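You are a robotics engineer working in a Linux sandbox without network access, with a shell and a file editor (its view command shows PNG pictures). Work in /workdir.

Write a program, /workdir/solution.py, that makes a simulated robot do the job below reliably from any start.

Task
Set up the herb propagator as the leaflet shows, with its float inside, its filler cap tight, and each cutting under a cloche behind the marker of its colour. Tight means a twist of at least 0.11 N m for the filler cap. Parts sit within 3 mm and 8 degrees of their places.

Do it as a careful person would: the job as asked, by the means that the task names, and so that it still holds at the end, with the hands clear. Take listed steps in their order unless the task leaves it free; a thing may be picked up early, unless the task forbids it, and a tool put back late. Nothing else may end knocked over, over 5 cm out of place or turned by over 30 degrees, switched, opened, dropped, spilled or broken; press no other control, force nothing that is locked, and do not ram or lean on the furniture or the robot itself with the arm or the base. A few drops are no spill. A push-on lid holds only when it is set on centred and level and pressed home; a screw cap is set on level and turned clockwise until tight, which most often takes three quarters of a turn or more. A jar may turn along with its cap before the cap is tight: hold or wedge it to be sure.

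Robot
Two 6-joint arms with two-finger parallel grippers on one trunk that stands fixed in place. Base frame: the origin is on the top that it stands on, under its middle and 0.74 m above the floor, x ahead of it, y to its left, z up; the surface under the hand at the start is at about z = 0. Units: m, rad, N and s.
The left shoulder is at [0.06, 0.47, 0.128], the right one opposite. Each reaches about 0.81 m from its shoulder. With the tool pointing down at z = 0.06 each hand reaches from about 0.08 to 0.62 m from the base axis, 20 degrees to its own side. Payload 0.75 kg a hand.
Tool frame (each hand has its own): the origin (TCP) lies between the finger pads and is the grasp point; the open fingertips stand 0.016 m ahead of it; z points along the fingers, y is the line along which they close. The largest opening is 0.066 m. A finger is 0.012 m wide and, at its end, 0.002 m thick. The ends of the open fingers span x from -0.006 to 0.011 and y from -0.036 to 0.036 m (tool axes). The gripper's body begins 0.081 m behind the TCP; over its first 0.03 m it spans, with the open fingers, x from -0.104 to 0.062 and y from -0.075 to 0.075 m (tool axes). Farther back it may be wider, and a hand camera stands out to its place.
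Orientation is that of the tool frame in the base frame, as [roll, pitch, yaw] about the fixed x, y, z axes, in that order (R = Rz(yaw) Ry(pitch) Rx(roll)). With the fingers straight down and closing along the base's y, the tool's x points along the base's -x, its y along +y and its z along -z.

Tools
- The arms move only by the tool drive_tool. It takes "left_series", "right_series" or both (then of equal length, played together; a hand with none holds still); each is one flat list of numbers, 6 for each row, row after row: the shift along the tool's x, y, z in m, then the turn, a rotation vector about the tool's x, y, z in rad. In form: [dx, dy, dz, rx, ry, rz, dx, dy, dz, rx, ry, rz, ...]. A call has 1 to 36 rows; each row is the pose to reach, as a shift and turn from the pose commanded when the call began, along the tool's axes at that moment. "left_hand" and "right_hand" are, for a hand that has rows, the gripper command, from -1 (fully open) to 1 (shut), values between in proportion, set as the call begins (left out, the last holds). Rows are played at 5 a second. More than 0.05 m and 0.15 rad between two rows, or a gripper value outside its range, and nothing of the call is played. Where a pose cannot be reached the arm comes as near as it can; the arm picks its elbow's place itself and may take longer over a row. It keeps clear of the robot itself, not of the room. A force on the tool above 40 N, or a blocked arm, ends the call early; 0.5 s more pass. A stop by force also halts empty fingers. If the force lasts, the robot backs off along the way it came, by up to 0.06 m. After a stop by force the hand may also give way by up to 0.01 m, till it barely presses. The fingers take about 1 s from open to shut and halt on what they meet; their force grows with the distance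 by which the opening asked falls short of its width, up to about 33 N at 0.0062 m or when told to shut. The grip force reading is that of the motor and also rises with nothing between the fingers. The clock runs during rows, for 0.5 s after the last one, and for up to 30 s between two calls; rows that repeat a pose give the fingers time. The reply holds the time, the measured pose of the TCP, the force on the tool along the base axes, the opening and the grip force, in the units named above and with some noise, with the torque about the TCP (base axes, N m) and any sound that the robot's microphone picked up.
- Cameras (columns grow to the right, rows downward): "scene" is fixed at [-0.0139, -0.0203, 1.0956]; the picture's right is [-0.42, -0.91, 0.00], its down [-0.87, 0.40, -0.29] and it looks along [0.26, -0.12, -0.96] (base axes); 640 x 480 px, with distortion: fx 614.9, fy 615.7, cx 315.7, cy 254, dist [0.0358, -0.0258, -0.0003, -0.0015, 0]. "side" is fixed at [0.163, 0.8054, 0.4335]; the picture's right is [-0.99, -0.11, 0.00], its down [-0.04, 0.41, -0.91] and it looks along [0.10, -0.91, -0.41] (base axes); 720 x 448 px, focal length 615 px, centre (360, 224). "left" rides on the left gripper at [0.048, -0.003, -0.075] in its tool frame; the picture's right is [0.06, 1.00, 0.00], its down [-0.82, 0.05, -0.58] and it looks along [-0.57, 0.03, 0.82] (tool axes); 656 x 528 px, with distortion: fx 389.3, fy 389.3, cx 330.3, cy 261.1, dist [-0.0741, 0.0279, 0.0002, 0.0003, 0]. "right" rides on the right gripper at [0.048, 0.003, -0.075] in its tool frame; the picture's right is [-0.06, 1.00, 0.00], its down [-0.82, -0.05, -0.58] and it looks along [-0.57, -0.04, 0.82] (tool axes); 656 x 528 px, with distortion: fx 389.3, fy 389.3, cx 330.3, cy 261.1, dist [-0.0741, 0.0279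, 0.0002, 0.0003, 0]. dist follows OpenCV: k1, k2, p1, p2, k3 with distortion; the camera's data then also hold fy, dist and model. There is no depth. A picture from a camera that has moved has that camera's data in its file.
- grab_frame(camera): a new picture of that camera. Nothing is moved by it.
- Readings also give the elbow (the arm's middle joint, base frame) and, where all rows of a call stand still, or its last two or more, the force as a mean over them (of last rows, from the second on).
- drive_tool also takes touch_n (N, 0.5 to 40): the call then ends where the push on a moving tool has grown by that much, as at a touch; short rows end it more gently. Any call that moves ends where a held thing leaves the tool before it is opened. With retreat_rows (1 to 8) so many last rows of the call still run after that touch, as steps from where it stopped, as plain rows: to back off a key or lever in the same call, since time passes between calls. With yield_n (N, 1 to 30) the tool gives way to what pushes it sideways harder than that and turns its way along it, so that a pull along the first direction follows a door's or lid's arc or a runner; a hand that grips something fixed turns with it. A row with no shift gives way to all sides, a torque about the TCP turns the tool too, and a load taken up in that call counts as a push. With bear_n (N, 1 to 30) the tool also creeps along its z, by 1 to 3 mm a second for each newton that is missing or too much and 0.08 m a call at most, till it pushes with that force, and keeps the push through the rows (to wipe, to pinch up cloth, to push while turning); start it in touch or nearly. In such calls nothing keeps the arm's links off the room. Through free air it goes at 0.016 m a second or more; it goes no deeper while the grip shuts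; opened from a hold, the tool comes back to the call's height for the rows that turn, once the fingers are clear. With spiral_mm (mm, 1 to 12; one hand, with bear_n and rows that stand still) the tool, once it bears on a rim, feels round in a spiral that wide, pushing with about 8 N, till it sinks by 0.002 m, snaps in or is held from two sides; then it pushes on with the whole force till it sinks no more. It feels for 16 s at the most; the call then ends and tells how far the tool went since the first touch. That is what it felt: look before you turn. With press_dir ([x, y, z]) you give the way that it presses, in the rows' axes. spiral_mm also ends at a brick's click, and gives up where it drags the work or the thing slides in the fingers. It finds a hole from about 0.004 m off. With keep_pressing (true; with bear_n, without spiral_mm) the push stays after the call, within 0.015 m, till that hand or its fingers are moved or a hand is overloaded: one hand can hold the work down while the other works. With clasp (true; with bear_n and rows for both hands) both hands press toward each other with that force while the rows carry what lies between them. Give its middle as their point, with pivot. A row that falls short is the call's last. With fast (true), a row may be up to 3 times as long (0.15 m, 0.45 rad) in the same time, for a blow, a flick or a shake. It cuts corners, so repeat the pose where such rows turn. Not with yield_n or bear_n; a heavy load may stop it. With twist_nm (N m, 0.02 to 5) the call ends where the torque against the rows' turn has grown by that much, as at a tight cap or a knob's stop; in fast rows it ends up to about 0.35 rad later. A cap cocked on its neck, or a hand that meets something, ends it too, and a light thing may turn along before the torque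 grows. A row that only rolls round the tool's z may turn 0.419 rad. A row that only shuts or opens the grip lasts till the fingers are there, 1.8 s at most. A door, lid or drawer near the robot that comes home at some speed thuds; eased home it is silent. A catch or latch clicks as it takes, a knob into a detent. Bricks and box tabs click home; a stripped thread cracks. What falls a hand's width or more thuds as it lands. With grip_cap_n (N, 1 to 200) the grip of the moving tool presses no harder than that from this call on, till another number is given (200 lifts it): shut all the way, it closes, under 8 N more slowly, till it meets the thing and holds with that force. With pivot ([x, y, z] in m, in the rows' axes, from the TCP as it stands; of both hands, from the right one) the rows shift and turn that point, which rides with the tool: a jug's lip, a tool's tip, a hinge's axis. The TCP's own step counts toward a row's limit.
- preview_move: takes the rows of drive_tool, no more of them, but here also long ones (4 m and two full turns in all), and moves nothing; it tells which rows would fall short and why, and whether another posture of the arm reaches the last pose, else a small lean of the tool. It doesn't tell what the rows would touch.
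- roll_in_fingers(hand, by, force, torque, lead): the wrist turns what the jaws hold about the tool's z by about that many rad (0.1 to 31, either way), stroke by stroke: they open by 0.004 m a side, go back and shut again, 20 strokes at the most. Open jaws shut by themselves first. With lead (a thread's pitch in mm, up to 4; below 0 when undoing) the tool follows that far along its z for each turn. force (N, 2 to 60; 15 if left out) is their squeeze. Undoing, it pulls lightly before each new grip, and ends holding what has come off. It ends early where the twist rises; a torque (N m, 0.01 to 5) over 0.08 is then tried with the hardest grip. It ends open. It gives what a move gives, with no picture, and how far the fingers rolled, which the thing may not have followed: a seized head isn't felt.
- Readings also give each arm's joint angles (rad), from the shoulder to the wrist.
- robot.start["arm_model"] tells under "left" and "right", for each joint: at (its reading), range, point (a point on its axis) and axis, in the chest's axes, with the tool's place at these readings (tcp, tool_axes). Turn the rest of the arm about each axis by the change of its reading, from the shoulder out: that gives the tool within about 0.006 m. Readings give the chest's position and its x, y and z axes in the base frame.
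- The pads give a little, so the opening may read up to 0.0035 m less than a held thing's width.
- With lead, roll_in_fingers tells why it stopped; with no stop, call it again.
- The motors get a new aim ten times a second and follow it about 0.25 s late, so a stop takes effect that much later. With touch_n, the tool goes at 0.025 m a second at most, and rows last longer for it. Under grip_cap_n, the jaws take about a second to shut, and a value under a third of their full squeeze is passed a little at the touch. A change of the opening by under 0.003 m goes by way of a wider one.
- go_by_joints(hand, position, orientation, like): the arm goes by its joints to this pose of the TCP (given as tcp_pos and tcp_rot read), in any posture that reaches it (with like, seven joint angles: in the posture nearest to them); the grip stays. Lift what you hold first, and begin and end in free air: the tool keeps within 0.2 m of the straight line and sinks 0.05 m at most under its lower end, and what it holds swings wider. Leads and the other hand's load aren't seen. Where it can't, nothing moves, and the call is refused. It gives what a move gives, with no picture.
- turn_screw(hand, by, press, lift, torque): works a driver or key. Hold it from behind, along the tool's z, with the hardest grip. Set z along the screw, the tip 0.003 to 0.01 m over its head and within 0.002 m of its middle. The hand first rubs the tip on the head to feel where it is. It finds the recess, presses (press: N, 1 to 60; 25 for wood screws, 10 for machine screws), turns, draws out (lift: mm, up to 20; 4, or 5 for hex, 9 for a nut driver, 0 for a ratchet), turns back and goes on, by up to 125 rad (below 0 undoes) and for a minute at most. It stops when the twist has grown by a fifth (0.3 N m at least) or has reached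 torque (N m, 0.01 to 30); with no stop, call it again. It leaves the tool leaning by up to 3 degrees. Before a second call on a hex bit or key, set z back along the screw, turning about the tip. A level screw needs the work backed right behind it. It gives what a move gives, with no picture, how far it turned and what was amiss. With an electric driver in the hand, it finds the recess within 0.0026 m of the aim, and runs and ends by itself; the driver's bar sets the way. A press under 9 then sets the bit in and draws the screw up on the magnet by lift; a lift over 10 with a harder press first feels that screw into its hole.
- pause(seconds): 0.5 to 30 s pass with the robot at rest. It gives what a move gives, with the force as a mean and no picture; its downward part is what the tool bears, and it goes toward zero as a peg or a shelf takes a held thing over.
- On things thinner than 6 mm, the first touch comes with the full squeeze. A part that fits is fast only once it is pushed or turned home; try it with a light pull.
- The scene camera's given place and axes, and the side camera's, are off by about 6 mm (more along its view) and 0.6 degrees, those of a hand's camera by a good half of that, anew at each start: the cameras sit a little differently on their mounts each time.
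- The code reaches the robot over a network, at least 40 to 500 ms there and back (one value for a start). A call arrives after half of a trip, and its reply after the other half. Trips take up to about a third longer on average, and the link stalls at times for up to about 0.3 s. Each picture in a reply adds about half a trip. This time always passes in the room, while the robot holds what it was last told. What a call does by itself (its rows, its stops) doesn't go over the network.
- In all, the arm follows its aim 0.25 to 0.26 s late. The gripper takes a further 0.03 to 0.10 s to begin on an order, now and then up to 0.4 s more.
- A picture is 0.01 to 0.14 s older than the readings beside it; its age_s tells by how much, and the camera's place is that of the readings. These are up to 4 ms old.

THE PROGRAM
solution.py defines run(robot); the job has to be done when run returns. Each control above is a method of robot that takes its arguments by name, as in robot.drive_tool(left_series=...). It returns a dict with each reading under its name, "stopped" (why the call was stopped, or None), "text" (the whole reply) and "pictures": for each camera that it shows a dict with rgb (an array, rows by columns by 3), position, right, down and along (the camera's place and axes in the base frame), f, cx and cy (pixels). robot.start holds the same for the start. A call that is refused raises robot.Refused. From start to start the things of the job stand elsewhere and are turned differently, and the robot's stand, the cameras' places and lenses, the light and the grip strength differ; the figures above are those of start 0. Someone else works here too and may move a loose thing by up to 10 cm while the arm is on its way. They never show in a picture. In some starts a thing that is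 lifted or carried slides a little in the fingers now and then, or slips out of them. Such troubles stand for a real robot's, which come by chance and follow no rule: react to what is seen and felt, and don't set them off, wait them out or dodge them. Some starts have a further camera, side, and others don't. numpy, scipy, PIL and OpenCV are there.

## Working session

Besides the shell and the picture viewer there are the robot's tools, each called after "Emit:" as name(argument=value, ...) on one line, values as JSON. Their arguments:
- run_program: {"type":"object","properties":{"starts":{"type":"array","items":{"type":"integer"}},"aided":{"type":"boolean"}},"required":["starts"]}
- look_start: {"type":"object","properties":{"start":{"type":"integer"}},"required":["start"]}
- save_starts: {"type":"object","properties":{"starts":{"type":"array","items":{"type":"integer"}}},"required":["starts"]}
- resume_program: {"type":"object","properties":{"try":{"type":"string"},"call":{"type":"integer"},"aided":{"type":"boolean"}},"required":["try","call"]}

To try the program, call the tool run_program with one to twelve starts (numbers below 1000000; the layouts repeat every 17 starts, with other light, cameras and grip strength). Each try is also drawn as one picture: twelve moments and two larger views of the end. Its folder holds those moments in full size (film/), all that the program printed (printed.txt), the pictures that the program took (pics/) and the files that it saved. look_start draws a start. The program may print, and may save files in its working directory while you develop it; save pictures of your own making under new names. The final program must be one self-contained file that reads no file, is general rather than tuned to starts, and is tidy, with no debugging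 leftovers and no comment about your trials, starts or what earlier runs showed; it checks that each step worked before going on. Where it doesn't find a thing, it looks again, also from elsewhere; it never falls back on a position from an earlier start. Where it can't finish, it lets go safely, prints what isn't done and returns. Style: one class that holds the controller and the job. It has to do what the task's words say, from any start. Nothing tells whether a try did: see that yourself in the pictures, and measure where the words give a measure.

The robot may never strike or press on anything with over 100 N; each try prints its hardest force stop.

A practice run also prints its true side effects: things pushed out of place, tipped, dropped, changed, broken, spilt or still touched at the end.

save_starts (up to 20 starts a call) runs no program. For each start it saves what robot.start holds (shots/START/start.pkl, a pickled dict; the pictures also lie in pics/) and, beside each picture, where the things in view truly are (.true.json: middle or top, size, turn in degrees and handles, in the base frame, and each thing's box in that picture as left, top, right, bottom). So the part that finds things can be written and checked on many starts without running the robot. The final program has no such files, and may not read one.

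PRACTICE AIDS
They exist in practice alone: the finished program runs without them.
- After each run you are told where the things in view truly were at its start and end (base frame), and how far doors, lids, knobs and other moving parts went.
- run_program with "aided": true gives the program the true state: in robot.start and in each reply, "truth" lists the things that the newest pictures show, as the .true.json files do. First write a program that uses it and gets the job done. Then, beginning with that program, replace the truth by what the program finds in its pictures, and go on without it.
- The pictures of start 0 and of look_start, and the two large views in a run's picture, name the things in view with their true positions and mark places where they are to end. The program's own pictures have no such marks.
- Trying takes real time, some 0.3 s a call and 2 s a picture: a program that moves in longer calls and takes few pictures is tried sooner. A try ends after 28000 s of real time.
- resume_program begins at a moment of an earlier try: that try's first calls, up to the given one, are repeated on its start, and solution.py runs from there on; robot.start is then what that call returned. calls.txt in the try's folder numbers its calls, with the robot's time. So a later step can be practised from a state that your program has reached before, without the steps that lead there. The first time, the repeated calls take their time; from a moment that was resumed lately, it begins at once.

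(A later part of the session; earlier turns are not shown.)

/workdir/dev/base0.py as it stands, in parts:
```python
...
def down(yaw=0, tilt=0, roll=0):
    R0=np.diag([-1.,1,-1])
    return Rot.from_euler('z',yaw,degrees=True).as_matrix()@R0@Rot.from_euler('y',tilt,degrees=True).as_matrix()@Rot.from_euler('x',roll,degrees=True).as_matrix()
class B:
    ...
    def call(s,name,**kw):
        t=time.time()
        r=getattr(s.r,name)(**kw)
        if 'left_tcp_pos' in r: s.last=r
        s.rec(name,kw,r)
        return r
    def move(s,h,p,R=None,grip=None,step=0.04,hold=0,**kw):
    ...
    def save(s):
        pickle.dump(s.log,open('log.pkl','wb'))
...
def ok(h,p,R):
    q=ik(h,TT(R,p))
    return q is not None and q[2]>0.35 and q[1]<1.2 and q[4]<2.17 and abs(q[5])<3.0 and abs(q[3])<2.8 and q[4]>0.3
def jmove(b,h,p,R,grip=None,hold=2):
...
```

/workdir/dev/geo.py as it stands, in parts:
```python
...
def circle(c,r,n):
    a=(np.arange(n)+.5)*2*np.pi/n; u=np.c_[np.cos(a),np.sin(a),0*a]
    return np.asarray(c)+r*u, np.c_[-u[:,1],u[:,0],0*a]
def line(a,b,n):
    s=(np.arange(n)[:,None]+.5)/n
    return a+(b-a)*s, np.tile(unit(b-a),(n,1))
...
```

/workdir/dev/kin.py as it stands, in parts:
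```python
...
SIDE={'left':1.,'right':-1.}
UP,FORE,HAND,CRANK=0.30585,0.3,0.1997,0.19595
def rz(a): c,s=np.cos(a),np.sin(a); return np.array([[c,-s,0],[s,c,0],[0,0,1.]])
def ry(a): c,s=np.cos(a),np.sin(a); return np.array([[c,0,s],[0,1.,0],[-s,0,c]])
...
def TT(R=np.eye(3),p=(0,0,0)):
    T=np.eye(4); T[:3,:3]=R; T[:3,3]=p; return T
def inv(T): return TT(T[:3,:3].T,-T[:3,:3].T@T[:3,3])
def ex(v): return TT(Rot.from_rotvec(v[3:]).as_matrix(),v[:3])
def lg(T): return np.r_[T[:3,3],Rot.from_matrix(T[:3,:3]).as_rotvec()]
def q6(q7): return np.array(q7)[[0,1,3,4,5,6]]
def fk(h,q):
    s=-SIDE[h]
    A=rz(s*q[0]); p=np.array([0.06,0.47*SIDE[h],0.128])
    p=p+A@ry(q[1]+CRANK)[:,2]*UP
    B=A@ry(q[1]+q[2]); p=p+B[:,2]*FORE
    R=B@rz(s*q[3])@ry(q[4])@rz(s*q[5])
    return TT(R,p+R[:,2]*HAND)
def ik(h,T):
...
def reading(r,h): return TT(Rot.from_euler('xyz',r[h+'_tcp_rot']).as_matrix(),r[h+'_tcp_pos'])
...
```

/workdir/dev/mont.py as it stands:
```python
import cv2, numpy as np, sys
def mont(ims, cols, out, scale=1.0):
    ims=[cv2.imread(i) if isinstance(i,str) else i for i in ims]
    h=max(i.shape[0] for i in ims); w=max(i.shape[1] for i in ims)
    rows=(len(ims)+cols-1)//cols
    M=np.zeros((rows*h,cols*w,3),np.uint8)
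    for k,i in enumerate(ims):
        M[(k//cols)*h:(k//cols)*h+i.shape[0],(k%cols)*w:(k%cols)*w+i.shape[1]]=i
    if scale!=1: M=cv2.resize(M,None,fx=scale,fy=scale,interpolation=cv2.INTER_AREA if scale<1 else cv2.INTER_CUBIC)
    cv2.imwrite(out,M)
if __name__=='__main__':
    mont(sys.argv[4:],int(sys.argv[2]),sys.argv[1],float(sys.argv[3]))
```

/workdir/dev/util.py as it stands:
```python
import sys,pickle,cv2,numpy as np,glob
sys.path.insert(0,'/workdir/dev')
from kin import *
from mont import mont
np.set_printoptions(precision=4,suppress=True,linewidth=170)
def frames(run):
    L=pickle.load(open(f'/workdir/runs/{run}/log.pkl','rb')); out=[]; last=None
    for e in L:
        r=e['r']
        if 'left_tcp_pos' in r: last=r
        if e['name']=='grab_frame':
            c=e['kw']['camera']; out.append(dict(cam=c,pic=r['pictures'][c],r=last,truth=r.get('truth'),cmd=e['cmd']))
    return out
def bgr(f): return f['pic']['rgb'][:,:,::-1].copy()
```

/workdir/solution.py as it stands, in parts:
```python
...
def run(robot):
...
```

View /workdir/tmp/m1.jpg

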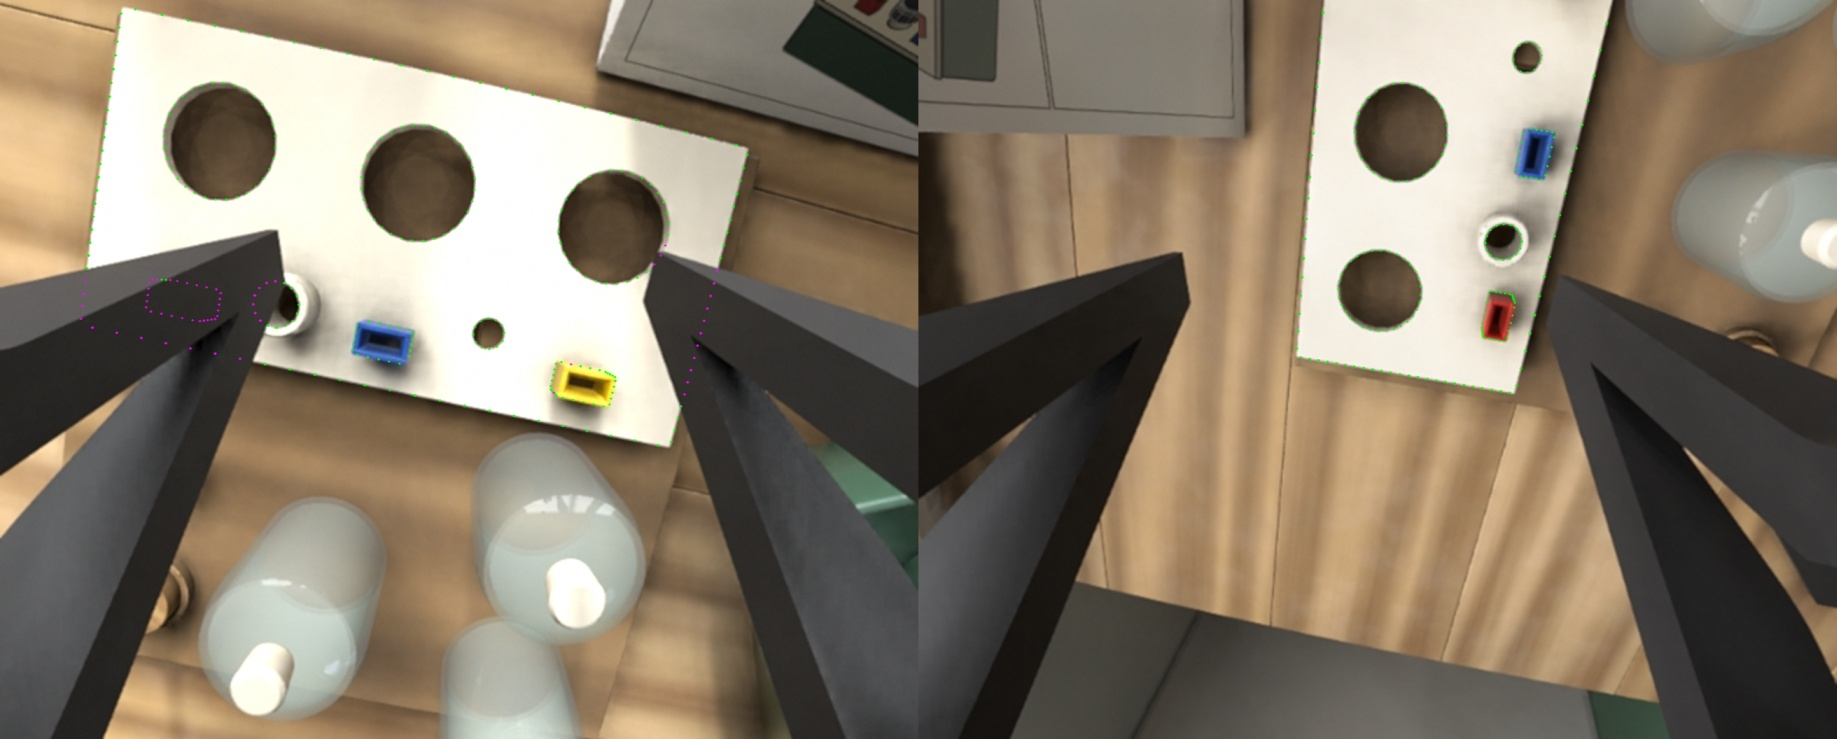

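```bash
cd /workdir && cat > dev/m3.py <<'E'
from util import *
from scipy.optimize import least_squares
D=pickle.load(open('/workdir/tmp/deckposes.pkl','rb'))
def jac(h,q):
    T=fk(h,q); return np.array([lg(inv(T)@fk(h,q+1e-5*e))/1e-5 for e in np.eye(6)]).T
def grav(h,q):
    def U(q):
        T=fk(h,q); e=UP*np.cos(q[1]+CRANK); w=e+FORE*np.cos(q[1]+q[2])
        return 9.81*(0.8*e*.68+0.7*(e+w)/2+0.7*(w+T[2,2]*.07-T[2,0]*0.015))
    return np.array([(U(q+1e-5*e)-U(q))/1e-5 for e in np.eye(6)])
for run in('004_start0','004_start6'):
  d=[x for x in D if x['run']==run]
  M=ex(np.mean([lg(inv(x['R'])@x['cam']) for x in d],0))
  for x in d: x['qq']=ik('left',x['cam']@inv(M)); x['g']=grav('left',x['qq'])
  for name,use in(('offs',[0,1,2]),('offs+grav',[0,1,2,3]),('offs+base',[0,1,2,4]),('offs+len',[0,1,2,5]),('offs+sep',[0,1,2,6]),('offs+sep+grav',[0,1,2,3,6]),('all',[0,1,2,3,4,5,6])):
    sig=np.array([[.05]*6,[.004]*3+[.01]*3,[.0004,.0004,.002,1e-4,1e-4,.005],[.02]*6,[.01]*3+[.03]*3,[.02]*6,[.05]*6])
    m=np.zeros((7,1)); m[use]=1
    def res(p,raw=False):
        P=p.reshape(7,6)*sig*m; out=[]
        for x in d:
            q=x['qq']+P[0]-P[3]*x['g']
            T=fk('left',q); T[:3,:3]=fk('left',q+P[6])[:3,:3]
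            T[:3,3]+=rz(-q[0])@(ry(q[1]+CRANK)[:,2]*P[5][0]+ry(q[1]+q[2])[:,2]*P[5][1])
            C=ex(P[4])@T@M@ex(P[1])
            out.append(lg(inv(x['deck']@ex(P[2]))@C@x['T']))
        out=np.array(out)
        if raw: return out
        return np.r_[(out/([.0003]*3+[.002]*3)).ravel(),p]
    r=least_squares(res,np.zeros(42)); o=res(r.x,True); P=r.x.reshape(7,6)*sig
    print(run,name,np.round(o.std(0)*([1000]*3+[57.3]*3),2))
    if name in('offs','offs+grav','all'):
        for k in use: print('      ',k,np.round(P[k]*1000,1))
E
python3 dev/m3.py
```

```text
004_start0 offs [0.16 0.18 0.26 0.1  0.06 0.03]
       0 [  5.2   2.5  -5.1   0.9 -10.1  50.1]
       1 [-1.1  3.   2.9  4.2  2.2 -0.5]
       2 [ 1.3  1.9  3.  -0.  -0.  -2.9]
004_start0 offs+grav [0.19 0.17 0.18 0.11 0.07 0.03]
       0 [  6.4  -4.8   5.5  -0.2 -10.4  51.8]
       1 [-1.1  2.6  3.5  3.9  2.  -0.8]
       2 [ 0.7  1.   2.5 -0.   0.  -2.3]
       3 [-0.   0.8 -2.1  9.8  3.8  1.7]
004_start0 offs+base [0.12 0.14 0.17 0.1  0.05 0.03]
004_start0 offs+len [0.13 0.16 0.22 0.1  0.06 0.03]
004_start0 offs+sep [0.19 0.16 0.24 0.1  0.05 0.03]
004_start0 offs+sep+grav [0.19 0.16 0.18 0.11 0.06 0.03]
004_start0 all [0.11 0.13 0.13 0.09 0.05 0.03]
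       0 [ 6.6  8.8 -9.   2.5 -9.9 25.4]
       1 [-1.   2.7  3.3  4.3  1.6  0.3]
       2 [ 0.   0.   0.1 -0.  -0.   0. ]
       3 [-0.  -0.4 -0.6 -2.4  2.3  3.8]
       4 [-1.6  0.7 -1.3  1.1  2.5  4.7]
       5 [-0.6 -0.7  0.   0.  -0.  -0. ]
       6 [ 0.  -0.5 -0.5 -2.6 -0.8 25.4]
004_start6 offs [0.28 0.23 0.25 0.1  0.04 0.04]
       0 [ 11.2   3.5   2.8 -33.8   9.   20.2]
       1 [ 2.4 -2.3  4.4  3.  -4.  -4.6]
       2 [-1.3 -2.7 -1.  -0.  -0.1 -6.4]
004_start6 offs+grav [0.31 0.21 0.21 0.09 0.05 0.03]
       0 [ 10.5  12.   -0.5 -33.1   9.   19.3]
       1 [ 2.4 -2.5  4.8  3.3 -4.  -4.6]
       2 [-0.7 -1.5 -1.4 -0.  -0.1 -6.5]
       3 [ 0.  -1.2 -0.3 -7.2  2.   8.1]
004_start6 offs+base [0.13 0.13 0.16 0.1  0.04 0.03]
004_start6 offs+len [0.28 0.22 0.27 0.1  0.04 0.04]
004_start6 offs+sep [0.26 0.22 0.24 0.11 0.04 0.04]
004_start6 offs+sep+grav [0.28 0.19 0.18 0.09 0.04 0.04]
004_start6 all [0.15 0.13 0.16 0.09 0.03 0.03]
       0 [  1.2   5.8   0.1 -31.7  10.9  11.2]
       1 [ 2.3 -2.1  3.9  3.  -4.1 -4.3]
       2 [-0.  -0.   0.  -0.  -0.  -0.1]
       3 [ 0.  -0.5  0.8  0.2  1.1  6.8]
       4 [ 0.8 -2.2 -1.   3.  -1.5 -4.9]
       5 [ 0.1 -0.3 -0.   0.   0.  -0. ]
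       6 [ 0.5  0.   0.  -0.5 -1.9 11.2]
```

```bash
cd /workdir && cat > dev/m4.py <<'E'
from util import *
for run in('004_start0','004_start6'):
  L=pickle.load(open(f'/workdir/runs/{run}/log.pkl','rb'))
  for h in SIDE:
    rows=[]; prev=None
    for e,nx in zip(L,L[1:]):
        if e['name']=='drive_tool' and h+'_series' in e['kw']:
            qc=ik(h,TT(e['cmd'][h][1],e['cmd'][h][0])); q=q6(e['r'][h+'_joint angles'])
            if prev is not None and nx['name']=='grab_frame' and np.abs(qc-prev).max()>.01: rows.append((qc,q,qc-prev,e['r'][h+'_mean force']))
            prev=qc
    qc,q,d,f=[np.array(x) for x in zip(*rows)]
    print(run,h,len(q))
    for j in range(6):
        A=np.c_[np.ones(len(q)),np.sign(d[:,j])]
        if j in(1,2): A=np.c_[A,np.sin(q[:,1]+CRANK)]
        m=np.abs(d[:,j])>.02; y=(q-qc)[:,j]; x=np.linalg.lstsq(A[m],y[m],rcond=None)[0]
        print('  j',j,np.round(x*1000,1),'res %.1f'%((y-A@x)[m].std()*1000))
    if run[-1]=='0' and h=='left':
        for k in range(14): print(np.round((q-qc)[k]*1000),np.round(d[k],2),f[k])
E
python3 dev/m4.py
```

```text
004_start0 left 33
  j 0 [-0.1  1.6] res 2.8
  j 1 [ -7.6 -10.9  20.5] res 3.5
  j 2 [ 11.3  -6.7 -21.5] res 3.7
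  j 3 [1.4 2.3] res 6.0
  j 4 [-1.6 -1.6] res 4.6
  j 5 [-1.6 -3.5] res 4.9
[ 3. -9. 10.  3.  3.  9.] [ 1.17  0.44 -0.06 -0.47 -0.56 -1.66] [-1.92  1.7  -0.31]
[ -5.   7.   5.   9.  -1. -12.] [-0.25 -0.31  0.    0.65  0.27  3.3 ] [ 0.78 -1.12 -0.53]
[ -2. -10.  14.   9.  -9.  -0.] [-0.08  0.15 -0.21 -0.16  0.2  -1.5 ] [-2.25  1.05 -1.6 ]
[-5.  7.  2.  9. -6. -6.] [-0.   -0.03  0.26  0.02 -0.42 -2.15] [ 2.63 -1.56  0.61]
[  4. -11.   8.   3.  -2.   0.] [ 0.57  0.42 -0.63 -0.61  0.68  1.39] [-1.71  3.05 -1.1 ]
[-3.  7. -1.  9.  1. -3.] [-0.45 -0.29  0.36  0.43 -0.46 -1.83] [ 2.68 -2.07  1.32]
[-3. 10.  0.  7.  3. -7.] [-0.02 -0.    0.    0.02 -0.01  0.49] [ 2.25 -1.2   0.16]
[  4. -11.  12.  -5.  -0.   8.] [ 0.05  0.01 -0.01 -0.06  0.02 -0.32] [-1.18  2.8  -1.62]
[ -1. -10.   7.   1.  -4.  -3.] [-0.35  0.24 -0.27  0.18  0.26  1.05] [-2.48  2.87 -1.  ]
[-2. -3.  7.  6. -3. -2.] [-0.16 -0.62  0.52  0.28 -0.53 -1.33] [ 1.74 -1.38  1.31]
[ -6. -17.   4.   9.   2.  -8.] [-0.03  0.14  0.06  0.18 -0.05 -0.49] [ 0.29 -0.19  1.27]
[ -3. -13.  18.   9.  -7. -14.] [-0.11  0.03 -0.22 -0.13  0.23  1.03] [-1.9   1.21 -1.81]
[  1. -13.  15.  -1.  -2.   3.] [ 0.6   0.23 -0.24 -0.41  0.36  0.39] [-1.12  2.55 -1.77]
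[ 0.  3. 15.  2. -4. -6.] [-0.3  -0.03 -0.09  0.39 -0.12  3.86] [ 0.88 -0.75 -0.5 ]
004_start0 right 20
  j 0 [ 1.2 -1.4] res 1.6
  j 1 [  6.7 -13.8  13.2] res 5.0
  j 2 [ 3.  -4.  -9.8] res 6.8
  j 3 [-8.8 -1.2] res 2.6
  j 4 [ 3.6 -0.5] res 4.5
  j 5 [ 0.4 -3.5] res 3.0
004_start6 left 34
  j 0 [-3.1  1. ] res 5.1
  j 1 [ -3.3 -10.8  16.4] res 3.1
  j 2 [  7.2  -6.9 -16.2] res 4.7
  j 3 [ 4.  -0.3] res 8.3
  j 4 [-1.8 -1.8] res 4.8
  j 5 [-3.1 -3.5] res 5.7
004_start6 right 19
  j 0 [ 2.3 -0.7] res 3.1
  j 1 [ -6.8 -14.7  27.8] res 3.4
  j 2 [ 24.   -5.8 -39.8] res 10.6
  j 3 [-6.6 -0.5] res 2.4
  j 4 [ 2.5 -1.9] res 3.7
  j 5 [ 1.1 -2.8] res 3.6
```

```bash
cd /workdir && cat > dev/m4.py <<'E'
from util import *
from scipy.optimize import least_squares
for run in('004_start0','004_start6'):
  L=pickle.load(open(f'/workdir/runs/{run}/log.pkl','rb'))
  for h in SIDE:
    rows=[]; prev=None
    for e,nx in zip(L,L[1:]):
        if e['name']=='drive_tool' and h+'_series' in e['kw']:
            C=TT(e['cmd'][h][1],e['cmd'][h][0]); qc=ik(h,C); q=q6(e['r'][h+'_joint angles'])
            if prev is not None and nx['name']=='grab_frame' and np.abs(qc-prev).max()>.01: rows.append((C,q,qc-prev))
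            prev=qc
    C,q,d=[np.array(x) for x in zip(*rows)]; T0=reading(L[0]['r'],h)
    def err(p): return q-np.array([ik(h,T0@ex(p[:6])@inv(T0)@c) for c in C])
    def res(p):
        e=err(p)-np.sign(d)*p[6:12]
        return (e*(abs(d)>.02)).ravel()
    r=least_squares(res,np.zeros(12))
    print(run,h,np.round(r.x*1000,1),np.round(res(r.x).reshape(-1,6).std(0)*1000,1),Rot.from_matrix((T0@ex(r.x[:6]))[:3,:3]).as_euler('xyz'))
    if run[-1]=='0' and h=='left':
        for k in range(14): print(np.round(err(r.x)[k]*1000),np.round(d[k],2))
E
python3 dev/m4.py
cat > solution.py <<'E'
import sys; sys.path.insert(0,'/workdir/dev')
from base0 import *
np.set_printoptions(precision=1,suppress=True,linewidth=200)
def run(robot):
    b=B(robot); h='left'
    def show(n):
        C=TT(b.cmd[h][1],b.cmd[h][0]); T=reading(b.last,h)
        print(n,b.last['t'],T[:3,3]*1000,(T[:3,3]-C[:3,3])*1000,np.round((q6(b.last[h+'_joint angles'])-ik(h,C))*1000),b.last[h+'_force'],b.last['stopped'] or '')
    b.move(h,*b.cmd[h],hold=5); show('still')
    p=np.array([.45,.47,.06]); jmove(b,h,p+[0,0,.12],down(0)); jmove(b,h,p,down(0),hold=0); show('arr')
    for k in range(3): b.move(h,p); show('hold')
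    b.call('pause',seconds=3); show('pause')
    for d in [(2,0,0)]*3+[(-2,0,0)]*3+[(0,2,0)]*2+[(0,-2,0)]*3+[(0,0,2)]*5+[(0,0,-2)]*5:
        p=p+np.array(d)/1000; b.move(h,p); show(d)
    b.sync=lambda h:None
    p[2]=0.0; b.move(h,p,step=.005,touch_n=3); show('touch'); print(b.last['text'][:300])
    b.move(h,p); show('hold')
    p[2]+=.05; b.move(h,p); show('up')
    p[2]-=.04; b.move(h,p); show('down')
    b.move(h,p,hold=10,bear_n=4); show('bear'); print(b.last['text'][:100],list(b.last))
    b.move(h,p); show('hold')
    p[2]+=.05; b.move(h,p); show('up')
    b.call('go_by_joints',hand=h,position=[.45,.47,.12],orientation=[np.pi,0,np.pi]); b.cmd[h]=(np.array([.45,.47,.12]),down(0)); show('gbj')
    p=np.array([.45,.47,.12]); b.move(h,p); show('hold')
    for z in(.03,.02,.015,.01,.005,0,-.01,-.02): p[2]=z; b.move(h,p); show(z)
    p[2]=.1; b.move(h,p); show('up')
E
```

```text
004_start0 left [ 0.2 -0.6 -2.   7.1 -2.9  0.4  1.  -9.3 -5.5  1.1 -1.8 -3.4] [2.3 5.  4.6 4.3 3.9 3.8] [ 3.1352 -0.0081  3.1376]
[ 3. -7. 11.  1.  7.  7.] [ 1.17  0.44 -0.06 -0.47 -0.56 -1.66]
[-4. 10.  2.  4.  4. -9.] [-0.25 -0.31  0.    0.65  0.27  3.3 ]
[-1. -7. 11.  4. -3.  2.] [-0.08  0.15 -0.21 -0.16  0.2  -1.5 ]
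[-5.  9.  0.  3. -1. -4.] [-0.   -0.03  0.26  0.02 -0.42 -2.15]
[ 3. -8.  9.  2.  1. -2.] [ 0.57  0.42 -0.63 -0.61  0.68  1.39]
[-2. 10. -2.  5.  6. -3.] [-0.45 -0.29  0.36  0.43 -0.46 -1.83]
[-2. 13. -2.  1.  8. -5.] [-0.02 -0.    0.    0.02 -0.01  0.49]
[ 3. -8. 12. -5.  3.  5.] [ 0.05  0.01 -0.01 -0.06  0.02 -0.32]
[-1. -7.  7. -3. -0. -4.] [-0.35  0.24 -0.27  0.18  0.26  1.05]
[-1.  1.  3.  2.  3. -1.] [-0.16 -0.62  0.52  0.28 -0.53 -1.33]
[ -5. -14.   2.   4.   8.  -6.] [-0.03  0.14  0.06  0.18 -0.05 -0.49]
[ -2.  -9.  15.   4.  -1. -13.] [-0.11  0.03 -0.22 -0.13  0.23  1.03]
[ 1. -9. 14. -3.  2.  0.] [ 0.6   0.23 -0.24 -0.41  0.36  0.39]
[ 1.  8. 12. -1.  2. -6.] [-0.3  -0.03 -0.09  0.39 -0.12  3.86]
004_start0 right [ -1.2   2.1   1.2  16.8  -2.7  -0.4  -0.6 -13.5  -3.7   0.7  -0.8  -4.8] [2.  4.7 6.2 2.8 4.4 2.6] [-3.1162 -0.0083 -3.1356]
004_start6 left [-0.3 -0.3 -2.8  9.8 -3.  -1.  -0.2 -9.1 -5.7 -1.8 -2.1 -3.6] [3.4 4.9 4.4 4.9 3.8 4.1] [ 3.1408 -0.006   3.137 ]
004_start6 right [ -0.6   1.9   1.9   6.9  -5.3  -1.6  -0.1 -13.5  -6.1  -0.3  -3.2  -3. ] [3.2 3.9 9.2 2.6 3.3 3.6] [-3.1232 -0.0017 -3.1364]
```

Emit:
run_program(starts=[0])

```text
start 0: the program ran to its end; ended at 53 s after 46 calls; force stops 2, the hardest at 50 N; side effects: none; picture: runs/005_start0/film.png
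truly, at the start (base frame, m): stoneware trough middle [0.263, -0.031, 0.031], turned 24.0 degrees; level float middle [0.231, 0.315, 0.048], turned -89.0 degrees; pot deck middle [0.408, 0.234, 0.034], turned -89.0 degrees; net pot middle [0.137, -0.251, 0.021], turned -92.0 degrees; basil cutting middle [0.335, -0.42, 0.047], turned -90.0 degrees; basil marker middle [0.245, -0.34, 0.034], turned -90.0 degrees; cloche middle [0.263, 0.243, 0.051], turned -89.0 degrees; net pot middle [0.463, -0.318, 0.032], turned 117.0 degrees; sage cutting middle [0.335, -0.26, 0.047], turned -90.0 degrees; sage marker middle [0.245, -0.415, 0.034], turned -90.0 degrees; cloche middle [0.225, 0.15, 0.051], turned -89.0 degrees; net pot middle [0.215, -0.514, 0.021], turned -4.0 degrees; oregano cutting middle [0.279, -0.3, 0.026], turned 57.0 degrees; oregano marker middle [0.245, -0.265, 0.034], turned -90.0 degrees; cloche middle [0.313, 0.157, 0.051], turned -89.0 degrees; filler cap middle [0.291, 0.317, 0.016], turned -89.0 degrees
truly, at the end (base frame, m): stoneware trough middle [0.263, -0.031, 0.031], turned 24.0 degrees; level float middle [0.231, 0.315, 0.048], turned -89.0 degrees; pot deck middle [0.408, 0.234, 0.034], turned -89.0 degrees; net pot middle [0.137, -0.251, 0.021], turned -92.0 degrees; basil cutting middle [0.335, -0.42, 0.047], turned -90.0 degrees; basil marker middle [0.245, -0.34, 0.034], turned -90.0 degrees; cloche middle [0.263, 0.243, 0.051], turned -89.0 degrees; net pot middle [0.463, -0.318, 0.032], turned 117.0 degrees; sage cutting middle [0.335, -0.26, 0.047], turned -90.0 degrees; sage marker middle [0.245, -0.415, 0.034], turned -90.0 degrees; cloche middle [0.225, 0.15, 0.051], turned -89.0 degrees; net pot middle [0.215, -0.514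, 0.021], turned -4.0 degrees; oregano cutting middle [0.279, -0.3, 0.026], turned 57.0 degrees; oregano marker middle [0.245, -0.265, 0.034], turned -90.0 degrees; cloche middle [0.313, 0.157, 0.051], turned -89.0 degrees; filler cap middle [0.291, 0.317, 0.016], turned -89.0 degrees
 16.6] [ 2.3 -2.1  6.6] [ -3. -10. -10.  23.  14. -12.] [-2.6, 0.6, 13.2] 
t: 39.9
left_tcp_pos: [0.4523, 0.4659, 0.0166]
left_tcp_rot: [-3.125, 0.007, -3.135]
left_force: [-2 ['stopped', 'text', 't', 'left_tcp_pos', 'left_tcp_rot', 'left_force', 'left_mean force', 'left_ft_torque', 'left_width', 'left_grasp_force', 'left_joint angles', 'left_elbow', 'right_tcp_pos', 'right_tcp_rot', 'right_force', 'right_mean force', 'right_ft_torque', 'right_width', 'right_grasp_force', 'right_joint angles', 'right_elbow', "left joints allow a turn about the tool's z of", 'chest position', 'chest axes', 'pictures']
hold 40.8 [452.3 465.9  16.6] [ 2.3 -2.1  6.6] [ -3. -12. -10.  21.  14. -12.] [-2.4, -1.3, 13.1] 
up 41.9 [448.2 465.6  50.3] [-1.8 -2.4 -9.7] [ -3.  24.   1.  23.  -1. -17.] [0.8, 0.1, -1.2] 
gbj 43.0 [446.6 468.4 105.9] [ -3.4  -1.6 -14.1] [ 2. 27. 14.  5. -4. -7.] [-0.4, 0.3, -2.0] 
hold 43.8 [446.7 468.5 106.2] [ -3.3  -1.5 -13.8] [ 2. 27. 13.  3. -4. -7.] [0.5, -1.4, -1.6] 
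0.03 45.1 [448.  469.5  29. ] [-2.  -0.5 -1. ] [ 0.  0.  3.  3.  5. -7.] [0.1, -0.1, 0.5] 
0.02 46.0 [448.5 469.4  19. ] [-1.5 -0.6 -1. ] [ 0.  2.  1.  3.  6. -5.] [0.2, -0.1, 1.8] 
0.015 46.8 [448.4 469.4  16.3] [-1.6 -0.6  1.3] [ 0. -2. -1.  3. 11.  0.] [-2.6, 0.3, 9.1] 
0.01 47.7 [448.7 469.5  16.1] [-1.3 -0.5  6.1] [  0. -15.  -1.   2.  17.  14.] [-8.1, -1.6, 24.4] 
0.005 48.6 [449.1 469.8  16. ] [-0.9 -0.2 11. ] [  2. -25.  -4.  -2.  28.  26.] [-13.0, -1.1, 32.9] 
STOP stopped in row 1 (left hand): the force on the tool passed its limit at 50 N (the readings are from after the stop); the commanded pose is now the measured one
0 49.6 [449.1 469.8  16.3] [-0.9 -0.2 16.3] [  2. -36.  -9.  -2.  43.  28.] [1.4, 0.0, 5.5] stopped in row 1 (left hand): the force on the tool passed its limit at 50 N (the readings are from after the stop); the commanded pose is now the measured one
-0.01 50.5 [449.4 470.1  16.2] [-0.6  0.1 26.2] [  2. -61. -10.  -3.  61.  51.] [-9.0, -1.2, 20.6] 
STOP stopped in row 1 (left hand): the force on the tool passed its limit at 50 N (the readings are from after the stop); the commanded pose is now the measured one
-0.02 51.6 [449.4 470.1  16.3] [-0.6  0.1 36.3] [  2. -85. -13.  -5.  84.  51.] [1.5, -1.0, 4.9] stopped in row 1 (left hand): the force on the tool passed its limit at 50 N (the readings are from after the stop); the commanded pose is now the measured one
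up 52.9 [445.4 470.1 126.7] [-4.6  0.1 26.7] [  2. -43. -35.  -5.  82.  51.] [-0.1, 1.4, -2.1]
```

```bash
cd /workdir && head -c 3300 runs/005_start0/printed.txt
```

```text
still 1.8 [344.9  70.8 224.8] [-0.4  0.3  0.6] [ 1. -0. -1. -1.  3. -1.] [-0.2, 1.2, -1.0] 
arr 6.8 [450.6 466.9  63.2] [ 0.6 -3.1  3.2] [ 0. -6. -6. 17.  8. -3.] [0.8, -0.3, 1.0] 
hold 7.7 [450.5 467.   62.6] [ 0.5 -3.   2.6] [ 0. -6. -4. 17.  4. -3.] [0.2, 0.3, 1.0] 
hold 8.5 [450.3 467.   62.4] [ 0.3 -3.   2.4] [ 0. -4. -3. 17.  4. -3.] [0.7, 0.7, 1.5] 
hold 9.4 [450.2 466.9  62.2] [ 0.2 -3.1  2.2] [ 0. -4. -3. 17.  4. -3.] [1.0, -0.4, 1.3] 
pause 13.1 [449.9 467.1  61.8] [-0.1 -2.9  1.8] [ 0. -4. -1. 17.  4. -3.] [-0.1, -0.5, -0.1] 
(2, 0, 0) 13.9 [449.8 467.   60.2] [-2.2 -3.   0.2] [ 0. -5.  8. 17.  1. -5.] [-2.6, -0.3, 0.5] 
(2, 0, 0) 14.8 [451.1 466.9  59. ] [-2.9 -3.1 -1. ] [ 0. -3.  9. 17. -2. -5.] [-2.9, -0.3, 0.6] 
(2, 0, 0) 15.7 [452.7 466.6  59.1] [-3.3 -3.4 -0.9] [ 0. -5. 11. 17. -3. -5.] [-2.6, -0.6, 0.1] 
(-2, 0, 0) 16.5 [452.8 466.6  58.9] [-1.2 -3.4 -1.1] [ 0.  1.  2. 17.  0. -5.] [0.3, 0.3, -0.6] 
(-2, 0, 0) 17.4 [452.2 466.9  58.5] [ 0.2 -3.1 -1.5] [ 0.  7. -4. 17.  3. -7.] [1.3, -0.5, 0.6] 
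(-2, 0, 0) 18.3 [449.9 467.1  56.6] [-0.1 -2.9 -3.4] [ 0. 12. -6. 17.  4. -7.] [2.0, -0.5, -0.1] 
(0, 2, 0) 19.1 [449.6 468.4  56.2] [-0.4 -3.6 -3.8] [ 2. 12. -3. 17.  3. -5.] [3.0, -0.1, 0.0] 
(0, 2, 0) 20.0 [449.  469.9  55.8] [-1.  -4.1 -4.2] [ 3. 12. -1. 17.  3. -4.] [2.7, 0.0, 0.1] 
(0, -2, 0) 20.9 [448.9 469.9  55.8] [-1.1 -2.1 -4.2] [ -2.  10.  -1.  17.   3. -11.] [2.5, 0.0, -0.1] 
(0, -2, 0) 21.8 [449.  468.8  55.9] [-1.  -1.2 -4.1] [ -5.  10.  -1.  17.   3. -10.] [1.7, 0.2, -0.2] 
(0, -2, 0) 22.6 [448.9 466.7  55.8] [-1.1 -1.3 -4.2] [ -5.  10.  -1.  17.   1. -12.] [3.4, -0.8, 0.7] 
(0, 0, 2) 23.5 [448.9 466.5  55.8] [-1.1 -1.5 -6.2] [ -3.  13.   4.  17.  -5. -10.] [0.8, -0.1, -1.4] 
(0, 0, 2) 24.4 [447.7 466.4  56. ] [-2.3 -1.6 -8. ] [ -3.  17.   5.  17.  -4. -10.] [-0.3, -0.2, -1.2] 
(0, 0, 2) 25.2 [446.8 466.3  56.2] [-3.2 -1.7 -9.8] [ -3.  20.   8.  17.  -5. -10.] [1.3, -0.3, -1.5] 
(0, 0, 2) 26.1 [446.9 466.5  58. ] [ -3.1  -1.5 -10. ] [ -3.  21.   8.  17.  -5. -10.] [0.4, 0.3, -1.7] 
(0, 0, 2) 27.0 [446.8 466.2  59.5] [ -3.2  -1.8 -10.5] [ -3.  19.  11.  17.  -9. -10.] [-0.1, -0.3, -1.9] 
(0, 0, -2) 27.8 [447.  466.1  59.7] [-3.  -1.9 -8.3] [ -3.  16.   8.  17.  -3. -10.] [0.2, 0.3, -0.7] 
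(0, 0, -2) 28.7 [447.1 466.3  59.8] [-2.9 -1.7 -6.2] [ -3.  13.   5.  17.   4. -10.] [0.5, -0.4, -0.3] 
(0, 0, -2) 29.6 [448.5 466.3  59.9] [-1.5 -1.7 -4.1] [ -3.  10.   2.  17.   5. -10.] [0.1, -0.2, 0.2] 
(0, 0, -2) 30.4 [449.6 466.3  60.1] [-0.4 -1.7 -1.9] [ -3.   6.  -1.  17.   4. -10.] [0.4, -0.3, 0.4] 
(0, 0, -2) 31.3 [450.8 466.4  60.2] [ 0.8 -1.6  0.2] [ -3.   3.  -4.  17.   4. -10.] [1.6, 0.2, 0.9] 
STOP stopped in row 11 (left hand): the force on the tool changed by as much as was asked; the commanded pose now lies on the row's line, as far along as the tool got
touch 34.3 [451.3 466.3  16.6] [ 1.3 -1.7 16.6] [ -3. -33. -16.  19.  45. -15.] [1.5, 0.2, 2.5] stopped in row 11 (left hand): the force on the tool changed by as much as was asked; the commanded pose now lies on the row's line, as far along as the tool got
t: 34.3
left_tcp_pos: [0.4513, 0.4663, 0.0166]
left_tcp_rot: [-3.126, 0.006, -3.141]
left_force: [1.5, 0.2, 2.5]
left_ft_torque: [0.1, -0.07, -0.11]
left_width: 0.0662
left_grasp_force: 0.2
left_joint angles: [0.
```

```bash
cd /workdir && cat > solution.py <<'E'
import sys; sys.path.insert(0,'/workdir/dev')
from base0 import *
def run(robot):
    b=B(robot); rng=np.random.default_rng(1); Q={}
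    for h in SIDE:
        p=[.3,.4*SIDE[h],.25]
        b.call('go_by_joints',hand=h,position=p,orientation=[np.pi,0,np.pi]); b.cmd[h]=(np.array(p),down(0)); Q[h]=ik(h,TT(down(0),p))
    def both(Q1):
        n=max(1,int(np.ceil(max(np.abs(Q1[h]-Q[h]).sum() for h in SIDE)/.12))); n=min(n,36); a={}
        for h in SIDE:
            T0=fk(h,Q[h]); a[h+'_series']=[float(x) for i in range(n) for x in lg(inv(T0)@fk(h,Q[h]+(Q1[h]-Q[h])*(i+1)/n))]
        try: 
            old=dict(b.cmd)
            for h in SIDE: T=fk(h,Q1[h]); b.cmd[h]=(T[:3,3],T[:3,:3])
            r=b.call('drive_tool',**a); Q.update(Q1)
            if r['stopped']: print(r['stopped'])
        except robot.Refused as e: b.cmd.update(old)
    for k in range(14):
        Q1={}
        for h in SIDE:
            while True:
                p=np.array([rng.uniform(.15,.36),SIDE[h]*rng.uniform(.2,.9),rng.uniform(.17,.24)]); R=down(rng.uniform(-90,90),rng.uniform(-15,15))
                if ok(h,p,R) and ik(h,TT(R,p))[4]<2.0 and np.hypot(p[0]-.06,abs(p[1])-.47)>.2: break
            Q1[h]=ik(h,TT(R,p))
        both(Q1)
        for i in range(14):
            s=rng.choice([.01,.02,.04])
            both({h:np.clip(Q[h]+rng.uniform(-1,1,6)*s*1.5,Q1[h]-.05,Q1[h]+.05) for h in SIDE})
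    b.save()
E
```

```text
(no output)
```

Emit:
run_program(starts=[0,5,9], aided=true)

```text
start 0: the program ran to its end; ended at 273 s after 212 calls; force stops 0; side effects: none; picture: runs/006_start0/film.png
truly, at the start (base frame, m): stoneware trough middle [0.263, -0.031, 0.031], turned 24.0 degrees; level float middle [0.231, 0.315, 0.048], turned -89.0 degrees; pot deck middle [0.408, 0.234, 0.034], turned -89.0 degrees; net pot middle [0.137, -0.251, 0.021], turned -92.0 degrees; basil cutting middle [0.335, -0.42, 0.047], turned -90.0 degrees; basil marker middle [0.245, -0.34, 0.034], turned -90.0 degrees; cloche middle [0.263, 0.243, 0.051], turned -89.0 degrees; net pot middle [0.463, -0.318, 0.032], turned 117.0 degrees; sage cutting middle [0.335, -0.26, 0.047], turned -90.0 degrees; sage marker middle [0.245, -0.415, 0.034], turned -90.0 degrees; cloche middle [0.225, 0.15, 0.051], turned -89.0 degrees; net pot middle [0.215, -0.514, 0.021], turned -4.0 degrees; oregano cutting middle [0.279, -0.3, 0.026], turned 57.0 degrees; oregano marker middle [0.245, -0.265, 0.034], turned -90.0 degrees; cloche middle [0.313, 0.157, 0.051], turned -89.0 degrees; filler cap middle [0.291, 0.317, 0.016], turned -89.0 degrees
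truly, at the end (base frame, m): stoneware trough middle [0.263, -0.031, 0.031], turned 24.0 degrees; level float middle [0.231, 0.315, 0.048], turned -89.0 degrees; pot deck middle [0.408, 0.234, 0.034], turned -89.0 degrees; net pot middle [0.137, -0.251, 0.021], turned -92.0 degrees; basil cutting middle [0.335, -0.42, 0.047], turned -90.0 degrees; basil marker middle [0.245, -0.34, 0.034], turned -90.0 degrees; cloche middle [0.263, 0.243, 0.051], turned -89.0 degrees; net pot middle [0.463, -0.318, 0.032], turned 117.0 degrees; sage cutting middle [0.335, -0.26, 0.047], turned -90.0 degrees; sage marker middle [0.245, -0.415, 0.034], turned -90.0 degrees; cloche middle [0.225, 0.15, 0.051], turned -89.0 degrees; net pot middle [0.215, -0.514, 0.021], turned -4.0 degrees; oregano cutting middle [0.279, -0.3, 0.026], turned 57.0 degrees; oregano marker middle [0.245, -0.265, 0.034], turned -90.0 degrees; cloche middle [0.313, 0.157, 0.051], turned -89.0 degrees; filler cap middle [0.291, 0.317, 0.016], turned -89.0 degrees

start 5: the program ran to its end; ended at 284 s after 212 calls; force stops 0; side effects: none; picture: runs/006_start5/film.png
truly, at the start (base frame, m): stoneware trough middle [0.199, 0.042, 0.031], turned 47.0 degrees; level float middle [0.229, 0.407, 0.048], turned -89.0 degrees; pot deck middle [0.406, 0.326, 0.034], turned -89.0 degrees; net pot middle [0.534, -0.386, 0.021], turned -135.0 degrees; basil cutting middle [0.335, -0.32, 0.047], turned -90.0 degrees; basil marker middle [0.245, -0.24, 0.034], turned -90.0 degrees; cloche middle [0.276, 0.332, 0.051], turned -108.0 degrees; net pot middle [0.114, -0.189, 0.024], turned 43.0 degrees; sage cutting middle [0.335, -0.16, 0.047], turned -90.0 degrees; sage marker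 middle [0.245, -0.315, 0.034], turned -90.0 degrees; cloche middle [0.222, 0.242, 0.051], turned -89.0 degrees; net pot middle [0.527, -0.282, 0.021], turned 50.0 degrees; oregano cutting middle [0.266, -0.257, 0.026], turned -43.0 degrees; oregano marker middle [0.245, -0.165, 0.034], turned -90.0 degrees; cloche middle [0.31, 0.249, 0.051], turned -89.0 degrees; filler cap middle [0.289, 0.408, 0.016], turned -89.0 degrees
truly, at the end (base frame, m): stoneware trough middle [0.199, 0.042, 0.031], turned 47.0 degrees; level float middle [0.229, 0.407, 0.048], turned -89.0 degrees; pot deck middle [0.406, 0.326, 0.034], turned -89.0 degrees; net pot middle [0.534, -0.386, 0.021], turned -135.0 degrees; basil cutting middle [0.335, -0.32, 0.047], turned -90.0 degrees; basil marker middle [0.245, -0.24, 0.034], turned -90.0 degrees; cloche middle [0.276, 0.332, 0.051], turned -108.0 degrees; net pot middle [0.114, -0.189, 0.024], turned 43.0 degrees; sage cutting middle [0.335, -0.16, 0.047], turned -90.0 degrees; sage marker middle [0.245, -0.315, 0.034], turned -90.0 degrees; cloche middle [0.222, 0.242, 0.051], turned -89.0 degrees; net pot middle [0.527, -0.282, 0.021], turned 50.0 degrees; oregano cutting middle [0.266, -0.257, 0.026], turned -43.0 degrees; oregano marker middle [0.245, -0.165, 0.034], turned -90.0 degrees; cloche middle [0.31, 0.249, 0.051], turned -89.0 degrees; filler cap middle [0.289, 0.408, 0.016], turned -89.0 degrees

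start 9: the program ran to its end; ended at 257 s after 212 calls; force stops 0; side effects: none; picture: runs/006_start9/film.png
truly, at the start (base frame, m): stoneware trough middle [0.237, -0.038, 0.031], turned -14.0 degrees; level float middle [0.226, 0.325, 0.048], turned -90.0 degrees; pot deck middle [0.401, 0.24, 0.034], turned -90.0 degrees; net pot middle [0.589, -0.307, 0.024], turned 0.0 degrees; basil cutting middle [0.308, -0.378, 0.047], turned -122.0 degrees; basil marker middle [0.229, -0.282, 0.034], turned -97.0 degrees; cloche middle [0.256, 0.252, 0.051], turned -90.0 degrees; net pot middle [0.186, -0.252, 0.032], turned -95.0 degrees; sage cutting middle [0.328, -0.214, 0.047], turned -97.0 degrees; sage marker middle [0.22, -0.357, 0.034], turned -97.0 degrees; cloche middle [0.216, 0.16, 0.051], turned -90.0 degrees; net pot middle [0.508, -0.352, 0.024], turned -146.0 degrees; oregano cutting middle [0.318, -0.293, 0.047], turned -97.0 degrees; oregano marker middle [0.238, -0.208, 0.034], turned -97.0 degrees; cloche middle [0.304, 0.165, 0.051], turned -90.0 degrees; filler cap middle [0.297, 0.326, 0.016], turned -144.0 degrees
truly, at the end (base frame, m): stoneware trough middle [0.237, -0.038, 0.031], turned -14.0 degrees; level float middle [0.226, 0.325, 0.048], turned -90.0 degrees; pot deck middle [0.401, 0.24, 0.034], turned -90.0 degrees; net pot middle [0.589, -0.307, 0.024], turned 0.0 degrees; basil cutting middle [0.308, -0.378, 0.047], turned -122.0 degrees; basil marker middle [0.229, -0.282, 0.034], turned -97.0 degrees; cloche middle [0.256, 0.252, 0.051], turned -90.0 degrees; net pot middle [0.186, -0.252, 0.032], turned -95.0 degrees; sage cutting middle [0.328, -0.214, 0.047], turned -97.0 degrees; sage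 marker middle [0.22, -0.357, 0.034], turned -97.0 degrees; cloche middle [0.216, 0.16, 0.051], turned -90.0 degrees; net pot middle [0.508, -0.352, 0.024], turned -146.0 degrees; oregano cutting middle [0.318, -0.293, 0.047], turned -97.0 degrees; oregano marker middle [0.238, -0.208, 0.034], turned -97.0 degrees; cloche middle [0.304, 0.165, 0.051], turned -90.0 degrees; filler cap middle [0.297, 0.326, 0.016], turned -144.0 degrees
```

```bash
cd /workdir && ls -l --time-style=full-iso runs/006*/solution.py runs/006*/log.pkl | cut -c30-; cat > dev/m5.py <<'E'
from util import *
from scipy.optimize import least_squares
def grav(h,q):
    def U(q):
        T=fk(h,q); e=UP*np.cos(q[1]+CRANK); w=e+FORE*np.cos(q[1]+q[2])
        return 9.81*(0.8*e*.68+0.7*(e+w)/2+0.7*(w+T[2,2]*.07-T[2,0]*0.015))
    return np.array([(U(q+1e-5*e)-U(q))/1e-5 for e in np.eye(6)])
ims=[]
for run in('006_start0','006_start5','006_start9'):
  L=pickle.load(open(f'/workdir/runs/{run}/log.pkl','rb'))
  for h in SIDE:
    E=[e for e in L if e['name']=='drive_tool']
    qc=np.array([ik(h,TT(e['cmd'][h][1],e['cmd'][h][0])) for e in E]); q=np.array([q6(e['r'][h+'_joint angles']) for e in E]); g=np.array([grav(h,x) for x in q])
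    s=f'{run} {h:5s}'
    for j in range(6):
        u=(q[:-1]-qc[1:])[:,j]*1000; e=(q-qc)[1:,j]*1000; G=g[1:,j]
        def model(p): 
            c=p[0]*G if j in(1,2,4) else 0*G; w=p[1]+p[2]*abs(G)*(j in (1,2))
            return np.clip(u*p[3]+c*(1-p[3]),c-w,c+w)
        r=least_squares(lambda p:model(p)-e,[0,5,0,.9],loss='soft_l1'); s+=f' | {np.round(r.x,1)} {r.fun.std():.1f}'
        if run[-1] in '0' :
            im=np.full((200,240,3),255,np.uint8); cv2.line(im,(0,100),(240,100),(200,200,200)); cv2.line(im,(120,0),(120,200),(200,200,200))
            for a,b_,gg in zip(u,e,G): cv2.circle(im,(int(120+np.clip(a,-58,58)*2),int(100-b_*3)),1,(0,0,int(min(255,abs(gg)*40))),-1)
            ims.append(im)
    print(s.replace('  ',' '))
mont(ims,6,'/workdir/tmp/m1.png')
E
python3 dev/m5.py
```

```text
311 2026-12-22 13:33:39.127138411 +0000 runs/006_start0/log.pkl
407 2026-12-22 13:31:43.661227227 +0000 runs/006_start0/solution.py
720 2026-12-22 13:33:42.407138549 +0000 runs/006_start5/log.pkl
407 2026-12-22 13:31:43.210754485 +0000 runs/006_start5/solution.py
000 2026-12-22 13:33:34.079138198 +0000 runs/006_start9/log.pkl
407 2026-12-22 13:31:43.430245802 +0000 runs/006_start9/solution.py
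006_start0 left | [0. 3. 0. 0.8] 2.6 | [-2.8 4.2 1.4 0.9] 2.2 | [-3.2 16.1 -2.9 0.9] 3.0 | [0. 2.9 0. 0.7] 2.3 | [ 0.2 4.4 -2.5 0.5] 3.0 | [0. 3.1 0. 0.5] 3.3
006_start0 right | [0. 3.4 0. 0.6] 2.5 | [-3.1 3.6 1.7 0.9] 2.1 | [-2.5 21.7 -4.2 0.9] 2.7 | [0. 3.7 0. 0.5] 2.6 | [-10.2  3.1 20.9  0.8] 2.9 | [0. 4.4 0. 0.3] 2.9
006_start5 left | [0. 3.2 0. 0.6] 2.3 | [-2.7 3.7 1.5 0.9] 1.8 | [-3.4 11.8 -1.  0.9] 2.5 | [0. 3.4 0. 0.5] 2.5 | [ 3.8  4.7 -10.  0.5] 2.4 | [0. 3.6 0. 0.3] 2.9
006_start5 right | [0. 3.1 0. 0.9] 1.9 | [-3.  3.9 1.5 1. ] 2.0 | [-2.2 0.5 2.1 0.9] 2.0 | [0. 3.7 0. 0.5] 2.3 | [-10.  3.  28.8  0.7] 2.3 | [0. 2.8 0. 0.4] 2.8
006_start9 left | [0. 3. 0. 0.9] 2.3 | [-2.9 4.9 1.5 0.9] 1.6 | [-3.2 27.8 -6.6 0.9] 2.4 | [0. 3.1 0. 0.4] 2.7 | [ 5.6  4.5 -10.1  0.5] 2.5 | [0. 4.1 0. 0.4] 3.1
006_start9 right | [0. 3.5 0. 0.9] 1.8 | [-3.1 4.3 1.6 1. ] 1.6 | [-2.5 23.2 -4.7 0.9] 2.0 | [0. 3.6 0. 0.6] 2.4 | [-17.3  4.4  0.  0.7] 2.2 | [0. 3.1 0. 0.2] 2.7
```

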